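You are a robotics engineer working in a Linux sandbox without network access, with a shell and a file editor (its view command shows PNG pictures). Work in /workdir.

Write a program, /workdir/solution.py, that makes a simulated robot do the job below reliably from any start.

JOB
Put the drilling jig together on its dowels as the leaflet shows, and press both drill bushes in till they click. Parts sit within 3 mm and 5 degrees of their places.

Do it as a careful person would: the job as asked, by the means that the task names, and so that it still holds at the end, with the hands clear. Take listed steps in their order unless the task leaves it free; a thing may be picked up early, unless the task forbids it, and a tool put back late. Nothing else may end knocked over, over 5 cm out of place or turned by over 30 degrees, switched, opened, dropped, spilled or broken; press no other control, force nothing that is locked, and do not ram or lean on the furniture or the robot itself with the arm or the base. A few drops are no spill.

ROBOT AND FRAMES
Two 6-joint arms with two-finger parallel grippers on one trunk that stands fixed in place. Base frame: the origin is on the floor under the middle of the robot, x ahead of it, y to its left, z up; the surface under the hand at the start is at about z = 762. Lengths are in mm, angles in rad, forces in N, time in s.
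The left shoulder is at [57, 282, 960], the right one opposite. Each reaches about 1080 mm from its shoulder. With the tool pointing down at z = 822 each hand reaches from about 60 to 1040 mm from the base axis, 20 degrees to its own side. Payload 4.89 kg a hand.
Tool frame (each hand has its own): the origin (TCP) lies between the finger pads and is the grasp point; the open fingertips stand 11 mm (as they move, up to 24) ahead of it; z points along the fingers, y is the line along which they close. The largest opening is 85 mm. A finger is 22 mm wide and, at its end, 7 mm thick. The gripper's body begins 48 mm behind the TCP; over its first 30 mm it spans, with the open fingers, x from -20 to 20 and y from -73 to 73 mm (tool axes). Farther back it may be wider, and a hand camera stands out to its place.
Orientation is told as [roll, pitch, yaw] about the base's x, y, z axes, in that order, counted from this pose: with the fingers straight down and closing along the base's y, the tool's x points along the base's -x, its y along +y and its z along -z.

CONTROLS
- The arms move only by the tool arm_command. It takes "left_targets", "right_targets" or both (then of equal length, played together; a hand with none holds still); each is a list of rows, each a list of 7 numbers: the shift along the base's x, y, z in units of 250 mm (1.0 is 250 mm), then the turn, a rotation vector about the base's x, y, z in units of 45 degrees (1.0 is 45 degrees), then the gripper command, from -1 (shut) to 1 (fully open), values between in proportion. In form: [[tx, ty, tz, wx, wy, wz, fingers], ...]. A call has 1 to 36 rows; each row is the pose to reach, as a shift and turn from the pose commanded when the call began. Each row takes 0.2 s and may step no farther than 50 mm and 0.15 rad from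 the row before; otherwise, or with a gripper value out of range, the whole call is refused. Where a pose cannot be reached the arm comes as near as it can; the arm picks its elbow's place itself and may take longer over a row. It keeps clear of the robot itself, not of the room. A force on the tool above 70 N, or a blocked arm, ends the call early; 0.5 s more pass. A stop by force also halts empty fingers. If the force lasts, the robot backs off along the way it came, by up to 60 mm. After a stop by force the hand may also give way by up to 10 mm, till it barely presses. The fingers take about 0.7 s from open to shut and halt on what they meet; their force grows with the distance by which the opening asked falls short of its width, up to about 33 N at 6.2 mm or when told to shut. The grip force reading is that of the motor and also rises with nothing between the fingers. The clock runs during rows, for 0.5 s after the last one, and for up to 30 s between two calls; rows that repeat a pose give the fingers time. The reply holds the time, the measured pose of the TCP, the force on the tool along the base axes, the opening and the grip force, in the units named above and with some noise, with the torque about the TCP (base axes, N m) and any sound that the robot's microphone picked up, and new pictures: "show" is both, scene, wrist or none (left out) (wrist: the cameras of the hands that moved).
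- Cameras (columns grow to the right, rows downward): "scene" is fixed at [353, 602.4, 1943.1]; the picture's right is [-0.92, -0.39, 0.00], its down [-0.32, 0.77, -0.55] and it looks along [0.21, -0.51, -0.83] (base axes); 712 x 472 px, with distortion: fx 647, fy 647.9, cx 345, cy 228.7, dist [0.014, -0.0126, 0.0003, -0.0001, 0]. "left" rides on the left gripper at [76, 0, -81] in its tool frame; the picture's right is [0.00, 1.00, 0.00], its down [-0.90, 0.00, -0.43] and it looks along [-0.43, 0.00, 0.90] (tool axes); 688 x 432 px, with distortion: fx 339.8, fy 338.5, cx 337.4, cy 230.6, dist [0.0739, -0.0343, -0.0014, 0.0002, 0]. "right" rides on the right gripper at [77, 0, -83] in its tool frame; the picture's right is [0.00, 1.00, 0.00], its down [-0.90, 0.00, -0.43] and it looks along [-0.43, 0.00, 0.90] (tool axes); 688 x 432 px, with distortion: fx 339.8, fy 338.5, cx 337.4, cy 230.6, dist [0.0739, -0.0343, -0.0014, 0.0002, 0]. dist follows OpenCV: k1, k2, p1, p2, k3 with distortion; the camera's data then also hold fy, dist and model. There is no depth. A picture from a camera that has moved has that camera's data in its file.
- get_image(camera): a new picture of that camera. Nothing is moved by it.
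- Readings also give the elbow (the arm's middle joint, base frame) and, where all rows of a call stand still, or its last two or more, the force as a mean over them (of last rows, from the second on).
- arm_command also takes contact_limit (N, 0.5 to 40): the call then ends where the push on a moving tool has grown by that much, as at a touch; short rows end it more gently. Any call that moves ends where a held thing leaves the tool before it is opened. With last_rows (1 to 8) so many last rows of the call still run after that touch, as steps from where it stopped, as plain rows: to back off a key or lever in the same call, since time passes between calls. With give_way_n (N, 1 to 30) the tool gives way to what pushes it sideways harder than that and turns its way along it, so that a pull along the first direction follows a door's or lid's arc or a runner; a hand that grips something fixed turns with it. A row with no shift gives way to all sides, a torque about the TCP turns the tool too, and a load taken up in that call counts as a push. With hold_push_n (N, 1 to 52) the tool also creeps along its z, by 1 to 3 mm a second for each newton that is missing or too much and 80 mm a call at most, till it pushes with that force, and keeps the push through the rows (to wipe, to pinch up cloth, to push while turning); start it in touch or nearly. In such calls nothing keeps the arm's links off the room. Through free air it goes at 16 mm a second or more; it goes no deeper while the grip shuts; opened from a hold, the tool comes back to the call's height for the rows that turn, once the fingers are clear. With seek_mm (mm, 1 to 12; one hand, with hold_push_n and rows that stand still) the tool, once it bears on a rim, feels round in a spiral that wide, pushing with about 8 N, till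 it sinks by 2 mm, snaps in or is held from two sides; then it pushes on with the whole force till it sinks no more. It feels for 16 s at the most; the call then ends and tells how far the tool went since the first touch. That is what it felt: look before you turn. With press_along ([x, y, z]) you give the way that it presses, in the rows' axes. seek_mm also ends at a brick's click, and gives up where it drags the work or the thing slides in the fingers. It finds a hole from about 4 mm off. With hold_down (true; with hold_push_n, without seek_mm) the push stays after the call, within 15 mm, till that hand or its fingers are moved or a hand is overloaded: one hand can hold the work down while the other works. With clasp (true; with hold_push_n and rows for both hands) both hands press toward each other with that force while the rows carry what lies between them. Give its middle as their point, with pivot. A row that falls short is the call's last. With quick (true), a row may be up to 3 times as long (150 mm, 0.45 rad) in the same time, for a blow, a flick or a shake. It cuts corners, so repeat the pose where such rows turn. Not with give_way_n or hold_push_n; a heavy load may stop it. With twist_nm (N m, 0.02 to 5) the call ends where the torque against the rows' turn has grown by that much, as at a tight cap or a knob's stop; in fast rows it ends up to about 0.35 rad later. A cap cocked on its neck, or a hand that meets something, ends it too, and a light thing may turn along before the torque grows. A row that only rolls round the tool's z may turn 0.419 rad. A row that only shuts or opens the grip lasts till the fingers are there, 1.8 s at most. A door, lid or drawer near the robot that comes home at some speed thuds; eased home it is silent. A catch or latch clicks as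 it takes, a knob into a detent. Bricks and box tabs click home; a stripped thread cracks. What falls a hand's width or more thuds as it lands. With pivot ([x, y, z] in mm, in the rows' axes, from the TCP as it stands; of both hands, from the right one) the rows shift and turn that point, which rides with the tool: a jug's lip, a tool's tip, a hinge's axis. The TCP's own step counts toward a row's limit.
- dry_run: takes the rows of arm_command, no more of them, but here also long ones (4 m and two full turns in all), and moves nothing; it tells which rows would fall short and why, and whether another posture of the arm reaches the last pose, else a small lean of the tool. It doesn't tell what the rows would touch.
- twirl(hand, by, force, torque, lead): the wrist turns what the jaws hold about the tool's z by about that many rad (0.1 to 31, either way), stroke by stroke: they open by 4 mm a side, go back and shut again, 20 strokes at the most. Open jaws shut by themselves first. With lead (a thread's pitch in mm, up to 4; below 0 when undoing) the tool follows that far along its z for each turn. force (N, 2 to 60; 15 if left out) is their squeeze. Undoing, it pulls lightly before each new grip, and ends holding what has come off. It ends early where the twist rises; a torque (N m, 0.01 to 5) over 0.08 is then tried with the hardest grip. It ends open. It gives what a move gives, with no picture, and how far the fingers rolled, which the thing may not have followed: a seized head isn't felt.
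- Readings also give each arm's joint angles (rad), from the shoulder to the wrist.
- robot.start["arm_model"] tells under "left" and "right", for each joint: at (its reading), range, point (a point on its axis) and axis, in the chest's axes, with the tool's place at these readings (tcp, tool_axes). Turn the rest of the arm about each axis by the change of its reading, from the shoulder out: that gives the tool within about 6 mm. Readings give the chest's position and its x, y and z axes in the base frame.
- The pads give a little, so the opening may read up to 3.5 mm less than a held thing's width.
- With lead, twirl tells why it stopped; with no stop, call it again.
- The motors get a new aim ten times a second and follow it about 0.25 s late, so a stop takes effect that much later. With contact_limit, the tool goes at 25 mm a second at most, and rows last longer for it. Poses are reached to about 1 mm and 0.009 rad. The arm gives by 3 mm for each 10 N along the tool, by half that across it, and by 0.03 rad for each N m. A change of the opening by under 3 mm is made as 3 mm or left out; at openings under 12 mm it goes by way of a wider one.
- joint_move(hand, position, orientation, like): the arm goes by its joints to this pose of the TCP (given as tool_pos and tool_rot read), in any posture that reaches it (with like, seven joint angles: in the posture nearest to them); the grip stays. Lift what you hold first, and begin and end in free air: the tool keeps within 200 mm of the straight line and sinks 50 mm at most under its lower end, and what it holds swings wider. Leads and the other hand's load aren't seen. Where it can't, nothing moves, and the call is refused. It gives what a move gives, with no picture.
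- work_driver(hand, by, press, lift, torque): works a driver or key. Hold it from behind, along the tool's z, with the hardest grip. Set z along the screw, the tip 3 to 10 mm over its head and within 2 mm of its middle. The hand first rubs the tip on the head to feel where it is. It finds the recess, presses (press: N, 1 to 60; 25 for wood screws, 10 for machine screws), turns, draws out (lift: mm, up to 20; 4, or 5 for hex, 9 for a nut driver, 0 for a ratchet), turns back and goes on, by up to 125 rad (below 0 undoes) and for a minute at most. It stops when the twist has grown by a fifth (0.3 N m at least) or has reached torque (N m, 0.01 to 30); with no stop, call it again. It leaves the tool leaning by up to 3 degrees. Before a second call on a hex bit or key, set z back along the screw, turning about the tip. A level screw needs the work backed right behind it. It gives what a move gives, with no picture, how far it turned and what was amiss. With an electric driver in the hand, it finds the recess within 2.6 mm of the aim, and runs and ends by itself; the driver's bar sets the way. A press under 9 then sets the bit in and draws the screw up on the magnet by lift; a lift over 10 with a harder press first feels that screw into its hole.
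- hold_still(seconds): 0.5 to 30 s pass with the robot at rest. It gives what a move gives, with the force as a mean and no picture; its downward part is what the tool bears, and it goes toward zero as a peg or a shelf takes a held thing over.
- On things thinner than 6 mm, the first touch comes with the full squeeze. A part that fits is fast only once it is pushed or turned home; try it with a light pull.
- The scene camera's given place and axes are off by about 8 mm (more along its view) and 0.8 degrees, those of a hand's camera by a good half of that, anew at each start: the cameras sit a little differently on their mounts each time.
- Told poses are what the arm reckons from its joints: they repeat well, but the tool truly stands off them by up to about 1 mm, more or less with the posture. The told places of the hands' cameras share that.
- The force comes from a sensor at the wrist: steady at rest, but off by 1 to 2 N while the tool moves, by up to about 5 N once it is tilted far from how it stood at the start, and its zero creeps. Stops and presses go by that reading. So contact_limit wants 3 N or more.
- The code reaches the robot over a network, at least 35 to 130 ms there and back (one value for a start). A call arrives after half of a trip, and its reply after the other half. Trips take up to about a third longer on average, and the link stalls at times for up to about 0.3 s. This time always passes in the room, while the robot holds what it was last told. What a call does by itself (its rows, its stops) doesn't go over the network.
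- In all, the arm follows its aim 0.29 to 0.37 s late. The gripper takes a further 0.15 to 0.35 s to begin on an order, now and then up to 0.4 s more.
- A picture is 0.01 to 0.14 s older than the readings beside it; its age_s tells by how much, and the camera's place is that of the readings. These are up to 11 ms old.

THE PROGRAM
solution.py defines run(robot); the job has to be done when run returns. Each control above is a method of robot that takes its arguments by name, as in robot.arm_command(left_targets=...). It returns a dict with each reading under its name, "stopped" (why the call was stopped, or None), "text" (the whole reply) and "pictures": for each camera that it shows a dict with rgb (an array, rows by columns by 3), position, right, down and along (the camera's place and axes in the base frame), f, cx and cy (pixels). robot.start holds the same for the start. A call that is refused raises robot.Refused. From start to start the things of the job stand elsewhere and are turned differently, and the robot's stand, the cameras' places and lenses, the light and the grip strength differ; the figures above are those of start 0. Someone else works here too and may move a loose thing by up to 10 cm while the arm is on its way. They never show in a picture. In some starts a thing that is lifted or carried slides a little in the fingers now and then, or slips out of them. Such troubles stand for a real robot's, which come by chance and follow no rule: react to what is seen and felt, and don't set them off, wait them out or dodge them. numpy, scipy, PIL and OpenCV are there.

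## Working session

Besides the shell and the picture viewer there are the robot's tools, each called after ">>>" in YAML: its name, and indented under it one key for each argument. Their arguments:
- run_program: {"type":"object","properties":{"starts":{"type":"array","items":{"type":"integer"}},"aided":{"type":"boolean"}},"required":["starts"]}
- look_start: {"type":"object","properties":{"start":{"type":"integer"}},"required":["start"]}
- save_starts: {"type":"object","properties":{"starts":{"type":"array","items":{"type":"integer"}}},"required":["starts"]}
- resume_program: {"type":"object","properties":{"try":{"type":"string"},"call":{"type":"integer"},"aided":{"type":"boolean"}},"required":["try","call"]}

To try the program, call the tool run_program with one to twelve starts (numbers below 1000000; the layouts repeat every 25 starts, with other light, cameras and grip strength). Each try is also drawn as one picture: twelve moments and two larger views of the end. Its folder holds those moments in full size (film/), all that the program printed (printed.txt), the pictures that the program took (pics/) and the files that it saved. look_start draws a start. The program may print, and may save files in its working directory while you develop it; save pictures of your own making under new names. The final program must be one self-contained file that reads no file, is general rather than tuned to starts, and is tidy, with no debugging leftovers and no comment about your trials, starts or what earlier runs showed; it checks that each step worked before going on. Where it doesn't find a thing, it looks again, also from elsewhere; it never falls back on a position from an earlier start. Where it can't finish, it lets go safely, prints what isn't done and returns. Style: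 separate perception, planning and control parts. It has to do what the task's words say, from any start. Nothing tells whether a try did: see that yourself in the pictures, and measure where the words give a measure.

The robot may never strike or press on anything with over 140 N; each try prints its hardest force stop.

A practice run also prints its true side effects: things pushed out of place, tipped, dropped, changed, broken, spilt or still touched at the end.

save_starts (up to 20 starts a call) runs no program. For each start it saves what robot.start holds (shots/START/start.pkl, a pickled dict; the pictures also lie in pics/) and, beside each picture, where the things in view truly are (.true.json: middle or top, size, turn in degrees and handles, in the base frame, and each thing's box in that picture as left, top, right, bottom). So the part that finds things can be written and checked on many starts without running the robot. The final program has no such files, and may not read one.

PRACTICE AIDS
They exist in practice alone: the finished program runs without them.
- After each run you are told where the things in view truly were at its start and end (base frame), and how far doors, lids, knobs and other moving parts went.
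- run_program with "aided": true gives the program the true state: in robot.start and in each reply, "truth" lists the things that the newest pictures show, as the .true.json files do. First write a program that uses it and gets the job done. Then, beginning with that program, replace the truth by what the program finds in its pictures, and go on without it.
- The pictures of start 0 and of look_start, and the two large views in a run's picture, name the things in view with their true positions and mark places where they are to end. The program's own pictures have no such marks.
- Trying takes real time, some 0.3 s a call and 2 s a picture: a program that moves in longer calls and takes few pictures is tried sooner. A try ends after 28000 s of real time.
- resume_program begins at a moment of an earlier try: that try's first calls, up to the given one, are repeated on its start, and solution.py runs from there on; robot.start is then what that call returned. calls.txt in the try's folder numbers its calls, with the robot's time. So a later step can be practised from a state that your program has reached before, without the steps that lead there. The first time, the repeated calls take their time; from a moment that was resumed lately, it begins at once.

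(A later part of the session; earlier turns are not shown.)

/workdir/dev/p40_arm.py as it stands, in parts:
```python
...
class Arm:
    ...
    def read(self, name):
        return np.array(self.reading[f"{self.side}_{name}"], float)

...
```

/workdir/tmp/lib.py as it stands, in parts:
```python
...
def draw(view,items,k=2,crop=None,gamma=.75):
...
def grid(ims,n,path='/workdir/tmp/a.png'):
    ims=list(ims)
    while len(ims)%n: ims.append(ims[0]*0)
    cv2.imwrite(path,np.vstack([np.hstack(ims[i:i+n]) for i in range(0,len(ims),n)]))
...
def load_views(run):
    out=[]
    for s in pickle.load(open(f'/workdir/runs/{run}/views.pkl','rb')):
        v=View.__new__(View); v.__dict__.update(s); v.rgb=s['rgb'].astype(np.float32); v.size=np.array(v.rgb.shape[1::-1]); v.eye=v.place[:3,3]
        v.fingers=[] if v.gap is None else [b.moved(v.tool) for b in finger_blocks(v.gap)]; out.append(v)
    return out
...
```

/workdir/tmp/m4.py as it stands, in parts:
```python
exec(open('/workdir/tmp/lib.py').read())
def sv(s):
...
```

>>> run_program:
  starts: [50,51,53,54,55,57,60,63,65,69,72,73]
  aided: true

```text
start 50: the program ran to its end; ended at 66 s after 50 calls; force stops 0; side effects: none; picture: runs/007_start50/film.png
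truly, at the start (base frame, mm): backing pad middle [588.0, -177.0, 781.0], turned 20.0 degrees; backing pad middle [697.0, -350.0, 784.0], turned 142.0 degrees; long dowel middle [660.0, 210.0, 804.0], turned -90.0 degrees; long dowel middle [660.0, 168.0, 804.0], turned -90.0 degrees; long dowel middle [660.0, 126.0, 804.0], turned -90.0 degrees; long dowel middle [715.0, 210.0, 804.0], turned -90.0 degrees; long dowel middle [715.0, 168.0, 804.0], turned -90.0 degrees; long dowel middle [715.0, 126.0, 804.0], turned -90.0 degrees; long fence middle [865.0, -50.0, 789.0], turned -90.0 degrees; short guide middle [796.0, 228.0, 789.0], turned 119.0 degrees; end stop middle [813.0, -70.0, 789.0], turned -90.0 degrees; bush bridge middle [858.0, -295.0, 780.0], turned 0.0 degrees; drill bush middle [695.0, -282.0, 784.0], turned 81.0 degrees; drill bush middle [790.0, -408.0, 772.0], turned 2.0 degrees; drill bit middle [850.0, 381.0, 826.0], turned -90.0 degrees; drill bit middle [850.0, 433.0, 826.0], turned -90.0 degrees
truly, at the end (base frame, mm): backing pad middle [588.0, -177.0, 781.0], turned 20.0 degrees; backing pad middle [697.0, -350.0, 784.0], turned 142.0 degrees; long dowel middle [660.0, 210.0, 804.0], turned -90.0 degrees; long dowel middle [660.0, 168.0, 804.0], turned -90.0 degrees; long dowel middle [660.0, 126.0, 804.0], turned -90.0 degrees; long dowel middle [715.0, 210.0, 804.0], turned -90.0 degrees; long dowel middle [715.0, 168.0, 804.0], turned -90.0 degrees; long dowel middle [715.0, 126.0, 804.0], turned -90.0 degrees; long fence middle [865.0, -50.0, 789.0], turned -90.0 degrees; short guide middle [796.0, 228.0, 789.0], turned 119.0 degrees; end stop middle [813.0, -70.0, 789.0], turned -90.0 degrees; bush bridge middle [858.0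, -295.0, 780.0], turned 0.0 degrees; drill bush middle [695.0, -282.0, 784.0], turned 81.0 degrees; drill bush middle [790.0, -408.0, 772.0], turned 2.0 degrees; jig base middle [715.0, -70.0, 786.0], turned -90.0 degrees; drilling jig board middle [750.0, -70.0, 778.0], turned -90.0 degrees
truly, parts that move: extraction switch turns from 0 (shut) to 90 (open) degrees: 0 at the start, 0 to 0 on the way, 0 at the end

start 51: the program ran to its end; ended at 67 s after 50 calls; force stops 0; side effects: none; picture: runs/007_start51/film.png
truly, at the start (base frame, mm): backing pad middle [673.0, -389.0, 781.0], turned -158.0 degrees; backing pad middle [715.0, -267.0, 784.0], turned 175.0 degrees; long dowel middle [660.0, 210.0, 804.0], turned -90.0 degrees; long dowel middle [660.0, 168.0, 804.0], turned -90.0 degrees; long dowel middle [660.0, 126.0, 804.0], turned -90.0 degrees; long dowel middle [715.0, 210.0, 804.0], turned -90.0 degrees; long dowel middle [715.0, 168.0, 804.0], turned -90.0 degrees; long dowel middle [715.0, 126.0, 804.0], turned -90.0 degrees; long fence middle [865.0, -50.0, 789.0], turned -90.0 degrees; short guide middle [565.0, 83.0, 775.0], turned 86.0 degrees; end stop middle [813.0, -70.0, 789.0], turned -90.0 degrees; bush bridge middle [898.0, -367.0, 780.0], turned 179.0 degrees; drill bush middle [777.0, -389.0, 773.0], turned 28.0 degrees; drill bush middle [864.0, -213.0, 784.0], turned 163.0 degrees; drill bit middle [850.0, 381.0, 826.0], turned -90.0 degrees; drill bit middle [850.0, 433.0, 826.0], turned -90.0 degrees
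truly, at the end (base frame, mm): backing pad middle [673.0, -389.0, 781.0], turned -158.0 degrees; backing pad middle [715.0, -267.0, 784.0], turned 175.0 degrees; long dowel middle [660.0, 210.0, 804.0], turned -90.0 degrees; long dowel middle [660.0, 168.0, 804.0], turned -90.0 degrees; long dowel middle [660.0, 126.0, 804.0], turned -90.0 degrees; long dowel middle [715.0, 210.0, 804.0], turned -90.0 degrees; long dowel middle [715.0, 168.0, 804.0], turned -90.0 degrees; long dowel middle [715.0, 126.0, 804.0], turned -90.0 degrees; long fence middle [865.0, -50.0, 789.0], turned -90.0 degrees; short guide middle [565.0, 83.0, 775.0], turned 86.0 degrees; end stop middle [813.0, -70.0, 789.0], turned -90.0 degrees; bush bridge middle [898.0, -367.0, 780.0], turned 179.0 degrees; drill bush middle [777.0, -389.0, 773.0], turned 28.0 degrees; drill bush middle [864.0, -213.0, 784.0], turned 163.0 degrees; jig base middle [715.0, -70.0, 786.0], turned -90.0 degrees; drilling jig board middle [750.0, -70.0, 778.0], turned -90.0 degrees
truly, parts that move: extraction switch turns from 0 (shut) to 90 (open) degrees: 0 at the start, 0 to 0 on the way, 0 at the end

start 53: the program ran to its end; ended at 63 s after 50 calls; force stops 0; side effects: none; picture: runs/007_start53/film.png
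truly, at the start (base frame, mm): backing pad middle [1012.0, -411.0, 780.0], turned -118.0 degrees; backing pad middle [819.0, -314.0, 784.0], turned 95.0 degrees; long dowel middle [760.0, 160.0, 804.0], turned -90.0 degrees; long dowel middle [760.0, 118.0, 804.0], turned -90.0 degrees; long dowel middle [760.0, 76.0, 804.0], turned -90.0 degrees; long dowel middle [815.0, 160.0, 804.0], turned -90.0 degrees; long dowel middle [815.0, 118.0, 804.0], turned -90.0 degrees; long dowel middle [815.0, 76.0, 804.0], turned -90.0 degrees; long fence middle [940.0, -306.0, 789.0], turned 96.0 degrees; short guide middle [957.0, 55.0, 789.0], turned -107.0 degrees; end stop middle [687.0, -35.0, 786.0], turned 131.0 degrees; bush bridge middle [713.0, -249.0, 780.0], turned 5.0 degrees; drill bush middle [653.0, -327.0, 772.0], turned -51.0 degrees; drill bush middle [774.0, -341.0, 784.0], turned 95.0 degrees; jig base middle [815.0, -120.0, 786.0], turned -90.0 degrees; drilling jig board middle [850.0, -120.0, 778.0], turned -90.0 degrees
truly, at the end (base frame, mm): backing pad middle [1012.0, -411.0, 780.0], turned -118.0 degrees; backing pad middle [819.0, -314.0, 784.0], turned 95.0 degrees; long dowel middle [760.0, 160.0, 804.0], turned -90.0 degrees; long dowel middle [760.0, 118.0, 804.0], turned -90.0 degrees; long dowel middle [760.0, 76.0, 804.0], turned -90.0 degrees; long dowel middle [815.0, 160.0, 804.0], turned -90.0 degrees; long dowel middle [815.0, 118.0, 804.0], turned -90.0 degrees; long dowel middle [815.0, 76.0, 804.0], turned -90.0 degrees; long fence middle [940.0, -306.0, 789.0], turned 96.0 degrees; short guide middle [957.0, 55.0, 789.0], turned -107.0 degrees; end stop middle [687.0, -35.0, 786.0], turned 131.0 degrees; bush bridge middle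 [713.0, -249.0, 780.0], turned 5.0 degrees; drill bush middle [653.0, -327.0, 772.0], turned -51.0 degrees; drill bush middle [774.0, -341.0, 784.0], turned 95.0 degrees; jig base middle [815.0, -120.0, 786.0], turned -90.0 degrees; drilling jig board middle [850.0, -120.0, 778.0], turned -90.0 degrees
truly, parts that move: extraction switch turns from 0 (shut) to 90 (open) degrees: 0 at the start, 0 to 0 on the way, 0 at the end

start 54: the program ran to its end; ended at 68 s after 50 calls; force stops 0; side effects: none; picture: runs/007_start54/film.png
truly, at the start (base frame, mm): backing pad middle [722.0, -173.0, 784.0], turned 103.0 degrees; backing pad middle [778.0, -215.0, 784.0], turned -90.0 degrees; long dowel middle [660.0, 310.0, 804.0], turned -90.0 degrees; long dowel middle [660.0, 268.0, 804.0], turned -90.0 degrees; long dowel middle [660.0, 226.0, 804.0], turned -90.0 degrees; long dowel middle [715.0, 310.0, 804.0], turned -90.0 degrees; long dowel middle [715.0, 268.0, 804.0], turned -90.0 degrees; long dowel middle [715.0, 226.0, 804.0], turned -90.0 degrees; long fence middle [865.0, 50.0, 789.0], turned -90.0 degrees; short guide middle [878.0, 279.0, 789.0], turned -169.0 degrees; end stop middle [776.0, -316.0, 775.0], turned 176.0 degrees; bush bridge middle [846.0, -131.0, 780.0], turned 92.0 degrees; drill bush middle [858.0, -277.0, 784.0], turned 118.0 degrees; drill bush middle [801.0, -58.0, 784.0], turned 64.0 degrees; jig base middle [715.0, 30.0, 786.0], turned -90.0 degrees; drilling jig board middle [750.0, 30.0, 778.0], turned -90.0 degrees
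truly, at the end (base frame, mm): backing pad middle [722.0, -173.0, 784.0], turned 103.0 degrees; backing pad middle [778.0, -215.0, 784.0], turned -90.0 degrees; long dowel middle [660.0, 310.0, 804.0], turned -90.0 degrees; long dowel middle [660.0, 268.0, 804.0], turned -90.0 degrees; long dowel middle [660.0, 226.0, 804.0], turned -90.0 degrees; long dowel middle [715.0, 310.0, 804.0], turned -90.0 degrees; long dowel middle [715.0, 268.0, 804.0], turned -90.0 degrees; long dowel middle [715.0, 226.0, 804.0], turned -90.0 degrees; long fence middle [865.0, 50.0, 789.0], turned -90.0 degrees; short guide middle [878.0, 279.0, 789.0], turned -169.0 degrees; end stop middle [776.0, -316.0, 775.0], turned 176.0 degrees; bush bridge middle [846.0, -131.0, 780.0], turned 92.0 degrees; drill bush middle [858.0, -277.0, 784.0], turned 118.0 degrees; drill bush middle [801.0, -58.0, 784.0], turned 64.0 degrees; jig base middle [715.0, 30.0, 786.0], turned -90.0 degrees; drilling jig board middle [750.0, 30.0, 778.0], turned -90.0 degrees
truly, parts that move: extraction switch turns from 0 (shut) to 90 (open) degrees: 0 at the start, 0 to 0 on the way, 0 at the end

start 55: the program ran to its end; ended at 67 s after 50 calls; force stops 0; side effects: none; picture: runs/007_start55/film.png
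truly, at the start (base frame, mm): backing pad middle [747.0, -352.0, 784.0], turned -23.0 degrees; backing pad middle [845.0, -375.0, 784.0], turned -95.0 degrees; long dowel middle [710.0, 210.0, 804.0], turned -90.0 degrees; long dowel middle [710.0, 168.0, 804.0], turned -90.0 degrees; long dowel middle [710.0, 126.0, 804.0], turned -90.0 degrees; long dowel middle [765.0, 210.0, 804.0], turned -90.0 degrees; long dowel middle [765.0, 168.0, 804.0], turned -90.0 degrees; long dowel middle [765.0, 126.0, 804.0], turned -90.0 degrees; long fence middle [915.0, -50.0, 789.0], turned -90.0 degrees; short guide middle [854.0, 228.0, 789.0], turned -132.0 degrees; end stop middle [863.0, -70.0, 789.0], turned -90.0 degrees; bush bridge middle [855.0, -273.0, 780.0], turned 180.0 degrees; drill bush middle [903.0, -396.0, 772.0], turned 1.0 degrees; drill bush middle [655.0, -229.0, 784.0], turned 110.0 degrees; jig base middle [765.0, -70.0, 786.0], turned -90.0 degrees; drilling jig board middle [800.0, -70.0, 778.0], turned -90.0 degrees
truly, at the end (base frame, mm): backing pad middle [747.0, -352.0, 784.0], turned -23.0 degrees; backing pad middle [845.0, -375.0, 784.0], turned -95.0 degrees; long dowel middle [710.0, 210.0, 804.0], turned -90.0 degrees; long dowel middle [710.0, 168.0, 804.0], turned -90.0 degrees; long dowel middle [710.0, 126.0, 804.0], turned -90.0 degrees; long dowel middle [765.0, 210.0, 804.0], turned -90.0 degrees; long dowel middle [765.0, 168.0, 804.0], turned -90.0 degrees; long dowel middle [765.0, 126.0, 804.0], turned -90.0 degrees; long fence middle [915.0, -50.0, 789.0], turned -90.0 degrees; short guide middle [854.0, 228.0, 789.0], turned -132.0 degrees; end stop middle [863.0, -70.0, 789.0], turned -90.0 degrees; bush bridge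 middle [855.0, -273.0, 780.0], turned 180.0 degrees; drill bush middle [903.0, -396.0, 772.0], turned 1.0 degrees; drill bush middle [655.0, -229.0, 784.0], turned 110.0 degrees; jig base middle [765.0, -70.0, 786.0], turned -90.0 degrees; drilling jig board middle [800.0, -70.0, 778.0], turned -90.0 degrees
truly, parts that move: extraction switch turns from 0 (shut) to 90 (open) degrees: 0 at the start, 0 to 0 on the way, 0 at the end

start 57: the program ran to its end; ended at 73 s after 50 calls; force stops 0; side effects: none; picture: runs/007_start57/film.png
truly, at the start (base frame, mm): backing pad middle [763.0, -287.0, 784.0], turned 11.0 degrees; backing pad middle [786.0, -213.0, 784.0], turned -117.0 degrees; long dowel middle [710.0, 260.0, 804.0], turned -90.0 degrees; long dowel middle [710.0, 218.0, 804.0], turned -90.0 degrees; long dowel middle [710.0, 176.0, 804.0], turned -90.0 degrees; long dowel middle [765.0, 260.0, 804.0], turned -90.0 degrees; long dowel middle [765.0, 218.0, 804.0], turned -90.0 degrees; long dowel middle [765.0, 176.0, 804.0], turned -90.0 degrees; long fence middle [915.0, 0.0, 789.0], turned -90.0 degrees; short guide middle [828.0, 260.0, 789.0], turned 82.0 degrees; end stop middle [863.0, -20.0, 789.0], turned -90.0 degrees; bush bridge middle [908.0, -245.0, 780.0], turned 0.0 degrees; drill bush middle [638.0, -25.0, 772.0], turned 100.0 degrees; drill bush middle [854.0, -135.0, 784.0], turned 162.0 degrees; jig base middle [765.0, -20.0, 786.0], turned -90.0 degrees; drill bit middle [900.0, 431.0, 826.0], turned -90.0 degrees
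truly, at the end (base frame, mm): backing pad middle [763.0, -287.0, 784.0], turned 11.0 degrees; backing pad middle [786.0, -213.0, 784.0], turned -117.0 degrees; long dowel middle [710.0, 260.0, 804.0], turned -90.0 degrees; long dowel middle [710.0, 218.0, 804.0], turned -90.0 degrees; long dowel middle [710.0, 176.0, 804.0], turned -90.0 degrees; long dowel middle [765.0, 260.0, 804.0], turned -90.0 degrees; long dowel middle [765.0, 218.0, 804.0], turned -90.0 degrees; long dowel middle [765.0, 176.0, 804.0], turned -90.0 degrees; long fence middle [915.0, 0.0, 789.0], turned -90.0 degrees; short guide middle [828.0, 260.0, 789.0], turned 82.0 degrees; end stop middle [863.0, -20.0, 789.0], turned -90.0 degrees; bush bridge middle [908.0, -245.0, 780.0], turned 0.0 degrees; drill bush middle [638.0, -25.0, 772.0], turned 100.0 degrees; drill bush middle [854.0, -135.0, 784.0], turned 162.0 degrees; jig base middle [765.0, -20.0, 786.0], turned -90.0 degrees; drilling jig board middle [800.0, -20.0, 778.0], turned -90.0 degrees
truly, parts that move: extraction switch turns from 0 (shut) to 90 (open) degrees: 0 at the start, 0 to 0 on the way, 0 at the end; drill power switch turns from 0 (shut) to 90 (open) degrees: 0 at the start, 0 to 0 on the way, 0 at the end

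start 60: the program ran to its end; ended at 65 s after 50 calls; force stops 0; side effects: none; picture: runs/007_start60/film.png
truly, at the start (base frame, mm): backing pad middle [692.0, -59.0, 782.0], turned -163.0 degrees; backing pad middle [879.0, -125.0, 784.0], turned 122.0 degrees; long dowel middle [760.0, 360.0, 804.0], turned -90.0 degrees; long dowel middle [760.0, 318.0, 804.0], turned -90.0 degrees; long dowel middle [760.0, 276.0, 804.0], turned -90.0 degrees; long dowel middle [815.0, 360.0, 804.0], turned -90.0 degrees; long dowel middle [815.0, 318.0, 804.0], turned -90.0 degrees; long dowel middle [815.0, 276.0, 804.0], turned -90.0 degrees; long fence middle [965.0, 100.0, 789.0], turned -90.0 degrees; short guide middle [910.0, 305.0, 789.0], turned -90.0 degrees; end stop middle [970.0, 345.0, 789.0], turned -61.0 degrees; bush bridge middle [958.0, -145.0, 780.0], turned 0.0 degrees; drill bush middle [891.0, -271.0, 772.0], turned -172.0 degrees; drill bush middle [766.0, -225.0, 785.0], turned 88.0 degrees; jig base middle [815.0, 80.0, 786.0], turned -90.0 degrees; drilling jig board middle [850.0, 80.0, 778.0], turned -90.0 degrees
truly, at the end (base frame, mm): backing pad middle [692.0, -59.0, 782.0], turned -163.0 degrees; backing pad middle [879.0, -125.0, 784.0], turned 122.0 degrees; long dowel middle [760.0, 360.0, 804.0], turned -90.0 degrees; long dowel middle [760.0, 318.0, 804.0], turned -90.0 degrees; long dowel middle [760.0, 276.0, 804.0], turned -90.0 degrees; long dowel middle [815.0, 360.0, 804.0], turned -90.0 degrees; long dowel middle [815.0, 318.0, 804.0], turned -90.0 degrees; long dowel middle [815.0, 276.0, 804.0], turned -90.0 degrees; long fence middle [965.0, 100.0, 789.0], turned -90.0 degrees; short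 guide middle [910.0, 305.0, 789.0], turned -90.0 degrees; end stop middle [970.0, 345.0, 789.0], turned -61.0 degrees; bush bridge middle [958.0, -145.0, 780.0], turned 0.0 degrees; drill bush middle [891.0, -271.0, 772.0], turned -172.0 degrees; drill bush middle [766.0, -225.0, 785.0], turned 88.0 degrees; jig base middle [815.0, 80.0, 786.0], turned -90.0 degrees; drilling jig board middle [850.0, 80.0, 778.0], turned -90.0 degrees
truly, parts that move: extraction switch turns from 0 (shut) to 90 (open) degrees: 0 at the start, 0 to 0 on the way, 0 at the end

start 63: the program ran to its end; ended at 67 s after 50 calls; force stops 0; side effects: none; picture: runs/007_start63/film.png
truly, at the start (base frame, mm): backing pad middle [737.0, -257.0, 781.0], turned -166.0 degrees; backing pad middle [949.0, -392.0, 781.0], turned 145.0 degrees; long dowel middle [810.0, 210.0, 804.0], turned -90.0 degrees; long dowel middle [810.0, 168.0, 804.0], turned -90.0 degrees; long dowel middle [810.0, 126.0, 804.0], turned -90.0 degrees; long dowel middle [865.0, 210.0, 804.0], turned -90.0 degrees; long dowel middle [865.0, 168.0, 804.0], turned -90.0 degrees; long dowel middle [865.0, 126.0, 804.0], turned -90.0 degrees; long fence middle [1015.0, -50.0, 789.0], turned -90.0 degrees; short guide middle [986.0, 197.0, 789.0], turned 17.0 degrees; end stop middle [736.0, -105.0, 786.0], turned 47.0 degrees; bush bridge middle [1060.0, -351.0, 778.0], turned 111.0 degrees; drill bush middle [848.0, -253.0, 784.0], turned -88.0 degrees; drill bush middle [940.0, -296.0, 784.0], turned 166.0 degrees
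truly, at the end (base frame, mm): backing pad middle [737.0, -257.0, 781.0], turned -166.0 degrees; backing pad middle [949.0, -392.0, 781.0], turned 145.0 degrees; long dowel middle [810.0, 210.0, 804.0], turned -90.0 degrees; long dowel middle [810.0, 168.0, 804.0], turned -90.0 degrees; long dowel middle [810.0, 126.0, 804.0], turned -90.0 degrees; long dowel middle [865.0, 210.0, 804.0], turned -90.0 degrees; long dowel middle [865.0, 168.0, 804.0], turned -90.0 degrees; long dowel middle [865.0, 126.0, 804.0], turned -90.0 degrees; long fence middle [1015.0, -50.0, 789.0], turned -90.0 degrees; short guide middle [986.0, 197.0, 789.0], turned 17.0 degrees; end stop middle [736.0, -105.0, 786.0], turned 47.0 degrees; bush bridge middle [1060.0, -351.0, 778.0], turned 111.0 degrees; drill bush middle [848.0, -253.0, 784.0], turned -88.0 degrees; drill bush middle [940.0, -296.0, 784.0], turned 166.0 degrees; jig base middle [865.0, -70.0, 786.0], turned -90.0 degrees; drilling jig board middle [900.0, -70.0, 778.0], turned -90.0 degrees
truly, parts that move: extraction switch turns from 0 (shut) to 90 (open) degrees: 0 at the start, 0 to 0 on the way, 0 at the end

start 65: the program ran to its end; ended at 67 s after 50 calls; force stops 0; side effects: none; picture: runs/007_start65/film.png
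truly, at the start (base frame, mm): backing pad middle [789.0, -212.0, 784.0], turned -109.0 degrees; backing pad middle [591.0, -165.0, 781.0], turned -76.0 degrees; long dowel middle [660.0, 310.0, 804.0], turned -90.0 degrees; long dowel middle [660.0, 268.0, 804.0], turned -90.0 degrees; long dowel middle [660.0, 226.0, 804.0], turned -90.0 degrees; long dowel middle [715.0, 310.0, 804.0], turned -90.0 degrees; long dowel middle [715.0, 268.0, 804.0], turned -90.0 degrees; long dowel middle [715.0, 226.0, 804.0], turned -90.0 degrees; long fence middle [872.0, 110.0, 789.0], turned 92.0 degrees; short guide middle [805.0, 329.0, 789.0], turned -124.0 degrees; end stop middle [619.0, 166.0, 789.0], turned -104.0 degrees; bush bridge middle [907.0, -258.0, 779.0], turned 75.0 degrees; drill bush middle [605.0, -235.0, 784.0], turned 101.0 degrees; drill bush middle [645.0, -245.0, 787.0], turned -90.0 degrees; jig base middle [715.0, 30.0, 786.0], turned -90.0 degrees; drilling jig board middle [750.0, 30.0, 778.0], turned -90.0 degrees
truly, at the end (base frame, mm): backing pad middle [789.0, -212.0, 784.0], turned -109.0 degrees; backing pad middle [591.0, -165.0, 781.0], turned -76.0 degrees; long dowel middle [660.0, 310.0, 804.0], turned -90.0 degrees; long dowel middle [660.0, 268.0, 804.0], turned -90.0 degrees; long dowel middle [660.0, 226.0, 804.0], turned -90.0 degrees; long dowel middle [715.0, 310.0, 804.0], turned -90.0 degrees; long dowel middle [715.0, 268.0, 804.0], turned -90.0 degrees; long dowel middle [715.0, 226.0, 804.0], turned -90.0 degrees; long fence middle [872.0, 110.0, 789.0], turned 92.0 degrees; short guide middle [805.0, 329.0, 789.0], turned -124.0 degrees; end stop middle [619.0, 166.0, 789.0], turned -104.0 degrees; bush bridge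 middle [907.0, -258.0, 779.0], turned 75.0 degrees; drill bush middle [605.0, -235.0, 784.0], turned 101.0 degrees; drill bush middle [645.0, -245.0, 787.0], turned -90.0 degrees; jig base middle [715.0, 30.0, 786.0], turned -90.0 degrees; drilling jig board middle [750.0, 30.0, 778.0], turned -90.0 degrees
truly, parts that move: extraction switch turns from 0 (shut) to 90 (open) degrees: 0 at the start, 0 to 0 on the way, 0 at the end

start 69: the program ran to its end; ended at 69 s after 50 calls; force stops 0; side effects: none; picture: runs/007_start69/film.png
truly, at the start (base frame, mm): backing pad middle [903.0, -207.0, 784.0], turned -173.0 degrees; backing pad middle [886.0, -295.0, 784.0], turned -67.0 degrees; long dowel middle [760.0, 260.0, 804.0], turned -90.0 degrees; long dowel middle [760.0, 218.0, 804.0], turned -90.0 degrees; long dowel middle [760.0, 176.0, 804.0], turned -90.0 degrees; long dowel middle [815.0, 260.0, 804.0], turned -90.0 degrees; long dowel middle [815.0, 218.0, 804.0], turned -90.0 degrees; long dowel middle [815.0, 176.0, 804.0], turned -90.0 degrees; long fence middle [665.0, 115.0, 775.0], turned -88.0 degrees; short guide middle [930.0, 210.0, 789.0], turned -149.0 degrees; end stop middle [955.0, 97.0, 789.0], turned 138.0 degrees; bush bridge middle [993.0, -335.0, 779.0], turned -160.0 degrees; drill bush middle [921.0, -140.0, 784.0], turned -18.0 degrees; drill bush middle [961.0, -255.0, 784.0], turned -69.0 degrees; jig base middle [815.0, -20.0, 786.0], turned -90.0 degrees; drill bit middle [950.0, 431.0, 826.0], turned -90.0 degrees
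truly, at the end (base frame, mm): backing pad middle [903.0, -207.0, 784.0], turned -173.0 degrees; backing pad middle [886.0, -295.0, 784.0], turned -67.0 degrees; long dowel middle [760.0, 260.0, 804.0], turned -90.0 degrees; long dowel middle [760.0, 218.0, 804.0], turned -90.0 degrees; long dowel middle [760.0, 176.0, 804.0], turned -90.0 degrees; long dowel middle [815.0, 260.0, 804.0], turned -90.0 degrees; long dowel middle [815.0, 218.0, 804.0], turned -90.0 degrees; long dowel middle [815.0, 176.0, 804.0], turned -90.0 degrees; long fence middle [665.0, 115.0, 775.0], turned -88.0 degrees; short guide middle [930.0, 210.0, 789.0], turned -149.0 degrees; end stop middle [955.0, 97.0, 789.0], turned 138.0 degrees; bush bridge middle [993.0, -335.0, 779.0], turned -160.0 degrees; drill bush middle [921.0, -140.0, 784.0], turned -18.0 degrees; drill bush middle [961.0, -255.0, 784.0], turned -69.0 degrees; jig base middle [815.0, -20.0, 786.0], turned -90.0 degrees; drilling jig board middle [850.0, -20.0, 778.0], turned -90.0 degrees
truly, parts that move: extraction switch turns from 0 (shut) to 90 (open) degrees: 0 at the start, 0 to 0 on the way, 0 at the end

start 72: the program ran to its end; ended at 70 s after 50 calls; force stops 0; side effects: none; picture: runs/007_start72/film.png
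truly, at the start (base frame, mm): backing pad middle [816.0, -291.0, 779.0], turned -1.0 degrees; backing pad middle [947.0, -141.0, 784.0], turned 71.0 degrees; long dowel middle [760.0, 310.0, 804.0], turned -90.0 degrees; long dowel middle [760.0, 268.0, 804.0], turned -90.0 degrees; long dowel middle [760.0, 226.0, 804.0], turned -90.0 degrees; long dowel middle [815.0, 310.0, 804.0], turned -90.0 degrees; long dowel middle [815.0, 268.0, 804.0], turned -90.0 degrees; long dowel middle [815.0, 226.0, 804.0], turned -90.0 degrees; long fence middle [965.0, 50.0, 789.0], turned -90.0 degrees; short guide middle [955.0, 311.0, 789.0], turned 24.0 degrees; end stop middle [913.0, -17.0, 789.0], turned -76.0 degrees; bush bridge middle [972.0, -255.0, 780.0], turned 38.0 degrees; drill bush middle [855.0, -142.0, 784.0], turned -27.0 degrees; drill bush middle [715.0, 5.0, 784.0], turned 167.0 degrees; jig base middle [815.0, 30.0, 786.0], turned -90.0 degrees; drill bit middle [950.0, 481.0, 826.0], turned -90.0 degrees
truly, at the end (base frame, mm): backing pad middle [816.0, -291.0, 779.0], turned -1.0 degrees; backing pad middle [947.0, -141.0, 784.0], turned 71.0 degrees; long dowel middle [760.0, 310.0, 804.0], turned -90.0 degrees; long dowel middle [760.0, 268.0, 804.0], turned -90.0 degrees; long dowel middle [760.0, 226.0, 804.0], turned -90.0 degrees; long dowel middle [815.0, 310.0, 804.0], turned -90.0 degrees; long dowel middle [815.0, 268.0, 804.0], turned -90.0 degrees; long dowel middle [815.0, 226.0, 804.0], turned -90.0 degrees; long fence middle [965.0, 50.0, 789.0], turned -90.0 degrees; short guide middle [955.0, 311.0, 789.0], turned 24.0 degrees; end stop middle [913.0, -17.0, 789.0], turned -76.0 degrees; bush bridge middle [972.0, -255.0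, 780.0], turned 38.0 degrees; drill bush middle [855.0, -142.0, 784.0], turned -27.0 degrees; drill bush middle [715.0, 5.0, 784.0], turned 167.0 degrees; jig base middle [815.0, 30.0, 786.0], turned -90.0 degrees; drilling jig board middle [850.0, 30.0, 778.0], turned -90.0 degrees
truly, parts that move: extraction switch turns from 0 (shut) to 90 (open) degrees: 0 at the start, 0 to 0 on the way, 0 at the end

start 73: the program ran to its end; ended at 68 s after 50 calls; force stops 0; side effects: none; picture: runs/007_start73/film.png
truly, at the start (base frame, mm): backing pad middle [856.0, -339.0, 784.0], turned 82.0 degrees; backing pad middle [762.0, -218.0, 784.0], turned 55.0 degrees; long dowel middle [810.0, 210.0, 804.0], turned -90.0 degrees; long dowel middle [810.0, 168.0, 804.0], turned -90.0 degrees; long dowel middle [810.0, 126.0, 804.0], turned -90.0 degrees; long dowel middle [865.0, 210.0, 804.0], turned -90.0 degrees; long dowel middle [865.0, 168.0, 804.0], turned -90.0 degrees; long dowel middle [865.0, 126.0, 804.0], turned -90.0 degrees; long fence middle [987.0, -108.0, 789.0], turned 92.0 degrees; short guide middle [767.0, 21.0, 789.0], turned 88.0 degrees; end stop middle [973.0, 174.0, 789.0], turned 130.0 degrees; bush bridge middle [959.0, -320.0, 780.0], turned 28.0 degrees; drill bush middle [756.0, -379.0, 784.0], turned 36.0 degrees; drill bush middle [756.0, -82.0, 784.0], turned 76.0 degrees; jig base middle [865.0, -70.0, 786.0], turned -90.0 degrees
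truly, at the end (base frame, mm): backing pad middle [856.0, -339.0, 784.0], turned 82.0 degrees; backing pad middle [762.0, -218.0, 784.0], turned 55.0 degrees; long dowel middle [810.0, 210.0, 804.0], turned -90.0 degrees; long dowel middle [810.0, 168.0, 804.0], turned -90.0 degrees; long dowel middle [810.0, 126.0, 804.0], turned -90.0 degrees; long dowel middle [865.0, 210.0, 804.0], turned -90.0 degrees; long dowel middle [865.0, 168.0, 804.0], turned -90.0 degrees; long dowel middle [865.0, 126.0, 804.0], turned -90.0 degrees; long fence middle [987.0, -108.0, 789.0], turned 92.0 degrees; short guide middle [767.0, 21.0, 789.0], turned 88.0 degrees; end stop middle [973.0, 174.0, 789.0], turned 130.0 degrees; bush bridge middle [959.0, -320.0, 780.0], turned 28.0 degrees; drill bush middle [756.0, -379.0, 784.0], turned 36.0 degrees; drill bush middle [756.0, -82.0, 784.0], turned 76.0 degrees; jig base middle [865.0, -70.0, 786.0], turned -90.0 degrees; drilling jig board middle [900.0, -70.0, 778.0], turned -90.0 degrees
truly, parts that move: extraction switch turns from 0 (shut) to 90 (open) degrees: 0 at the start, 0 to 0 on the way, 0 at the end
```

```bash
cd /workdir; ls runs; grep -h -E "^cal|^\[" runs/007*/log.txt; cat runs/007_start63/log.txt
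```

```text
003_start0
004_start0
004_start7
005_start0
006_start25
007_start50
007_start51
007_start53
007_start54
007_start55
007_start57
007_start60
007_start63
007_start65
007_start69
007_start72
007_start73
[True, True, True, True]
cal 0.36286085899999987 [714.59 -69.91 796.39] [ 0.2   0.02 -0.01]
[True, True, True, True]
cal 0.4090311179999999 [714.53 -69.86 796.94] [ 0.46  0.3  -0.02]
[True, True, True, True]
cal 0.440746659 [714.84 -70.06 797.3 ] [0.37 0.28 0.05]
[True, True, True, True]
cal 0.46823828099999987 [715.27 -70.5  797.53] [-0.33 -0.62 -0.11]
[True, True, True, True]
cal 0.4880328760000001 [ 814.67 -120.48  797.98] [ 0.61 -0.26  0.03]
[True, True, True, True]
cal 0.4720154710000002 [ 815.63 -120.17  798.41] [-0.55  0.07 -0.  ]
[True, True, True, True]
cal 0.3715980950000001 [714.58  30.62 796.84] [ 0.23 -0.1   0.08]
[True, True, True, True]
cal 0.6223073880000001 [715.59  30.47 796.58] [-0.89  0.11 -0.08]
[True, True, True, True]
cal 0.41833550499999994 [765.24 -69.66 798.15] [ 0.48  0.09 -0.01]
[True, True, True, True]
cal 0.39858445099999984 [764.6  -68.97 797.35] [ 0.27  0.79 -0.  ]
[True, True, True, True]
cal 0.43071992700000006 [764.7  -20.27 797.24] [ 0.29 -0.23  0.05]
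[True, True, True, True]
cal 0.45621289600000003 [765.87 -20.39 797.74] [-0.59 -0.36 -0.08]
[True, True, True, True]
cal 0.4565115820000001 [814.83  79.57 797.35] [ 0.14 -0.06  0.01]
[True, True, True, True]
cal 0.4530231539999998 [814.01  80.35 797.66] [0.96 0.39 0.  ]
[True, True, True, True]
cal 0.38129017900000006 [865.32 -69.46 797.53] [-0.09  0.35  0.01]
[True, True, True, True]
cal 0.530034492 [864.05 -70.7  797.52] [ 1.02 -0.27  0.  ]
[True, True, True, True]
cal 0.45085804399999985 [715.55  30.14 797.81] [-0.19  0.17 -0.07]
[True, True, True, True]
cal 0.4192881880000001 [715.31  28.58 797.57] [ 0.42 -0.71 -0.03]
[True, True, True, True]
cal 0.549829805 [814.52 -20.06 797.65] [0.52 0.09 0.01]
[True, True, True, True]
cal 0.5211939790000002 [815.1  -18.75 798.3 ] [-0.5   0.48 -0.02]
[True, True, True, True]
cal 0.42108545099999994 [814.66  30.62 797.52] [0.64 0.21 0.02]
[True, True, True, True]
cal 0.43266867600000003 [815.18  28.79 797.86] [-0.28 -0.67  0.01]
[True, True, True, True]
cal 0.406390944 [864.7  -69.89 796.25] [ 0.11 -0.16  0.04]
[True, True, True, True]
cal 0.41703094500000004 [865.39 -69.32 797.62] [-0.25  0.96 -0.04]
go 1 0.02 None 2.0 [ 0.1 -0.1 -0.2  0.   0.   0. ]
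go 1 0.01 None 5.1 [ 0.45  0.53  0.4   0.14  0.02 -0.15]
go 1 0.0 None 7.8 [-0.28 -0.57 -0.46 -0.39 -0.11  0.47]
go 1 0.01 None 11.9 [-0.37 -0.28  0.25  0.   -0.09 -0.5 ]
go 1 0.01 None 17.8 [-0.04  0.27 -0.49  0.2   0.15 -0.08]
[True, True, True, True]
cal 0.38129017900000006 [865.32 -69.46 797.53] [-0.09  0.35  0.01]
go 1 0.01 None 22.2 [-0.15  0.14  0.43  0.12  0.06  0.06]
go 1 0.0 None 25.0 [ 0.32 -0.03 -0.08 -0.24 -0.19 -0.4 ]
go 1 0.0 None 27.7 [ 0.18  0.2  -0.13  0.    0.18  0.09]
go 1 0.0 None 30.6 [ 0.44 -0.15 -0.43  0.   -0.11 -0.01]
go 1 0.01 None 35.5 [ 0.1  -0.65  0.71  0.11  0.01  0.12]
go 1 0.01 None 39.6 [0.27 0.92 0.26 0.06 0.   0.  ]
go 1 0.0 None 42.5 [-0.29 -0.17  0.42  0.21 -0.01 -0.05]
go 1 0.01 None 46.6 [ 0.14 -0.37 -0.33 -0.28  0.29 -0.01]
go 1 0.01 None 52.5 [-0.11  0.23 -0.34  0.06 -0.49 -0.11]
[True, True, True, True]
cal 0.530034492 [864.05 -70.7  797.52] [ 1.02 -0.27  0.  ]
go 1 0.01 None 57.0 [-0.35 -0.63  0.06  0.27  0.39  0.01]
go 1 0.0 None 60.1 [ 0.42  0.25 -0.14 -0.2  -0.25  0.13]
go 1 0.0 None 63.0 [-0.38  0.18  0.56  0.06  0.11  0.23]
go 1 0.01 None 66.0 [-0.11  0.15 -0.44  0.   -0.06  0.05]
```

```bash
cd /workdir; python - <<'E'
p='tmp/lib.py'; s=open(p).read()
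s=s.replace("v.rgb=s['rgb'].astype(np.float32);","v.rgb=s['rgb'].astype(np.float32)/(256 if s['rgb'].dtype==np.uint16 else 1);")
open(p,'w').write(s)
E
cat > tmp/t5.py <<'E'
exec(open('/workdir/tmp/lib.py').read())
ims=[]
for s,ks in ((53,(12,13,14)),(60,(13,14,15)),(63,(13,14,15)),(72,(13,14,15))):
    V=load_views(f'007_start{s}')
    ims+=[draw(V[k],[],1,gamma=.85) for k in ks]
grid(ims,3)
E
python tmp/t5.py
```

```text
(no output)
```

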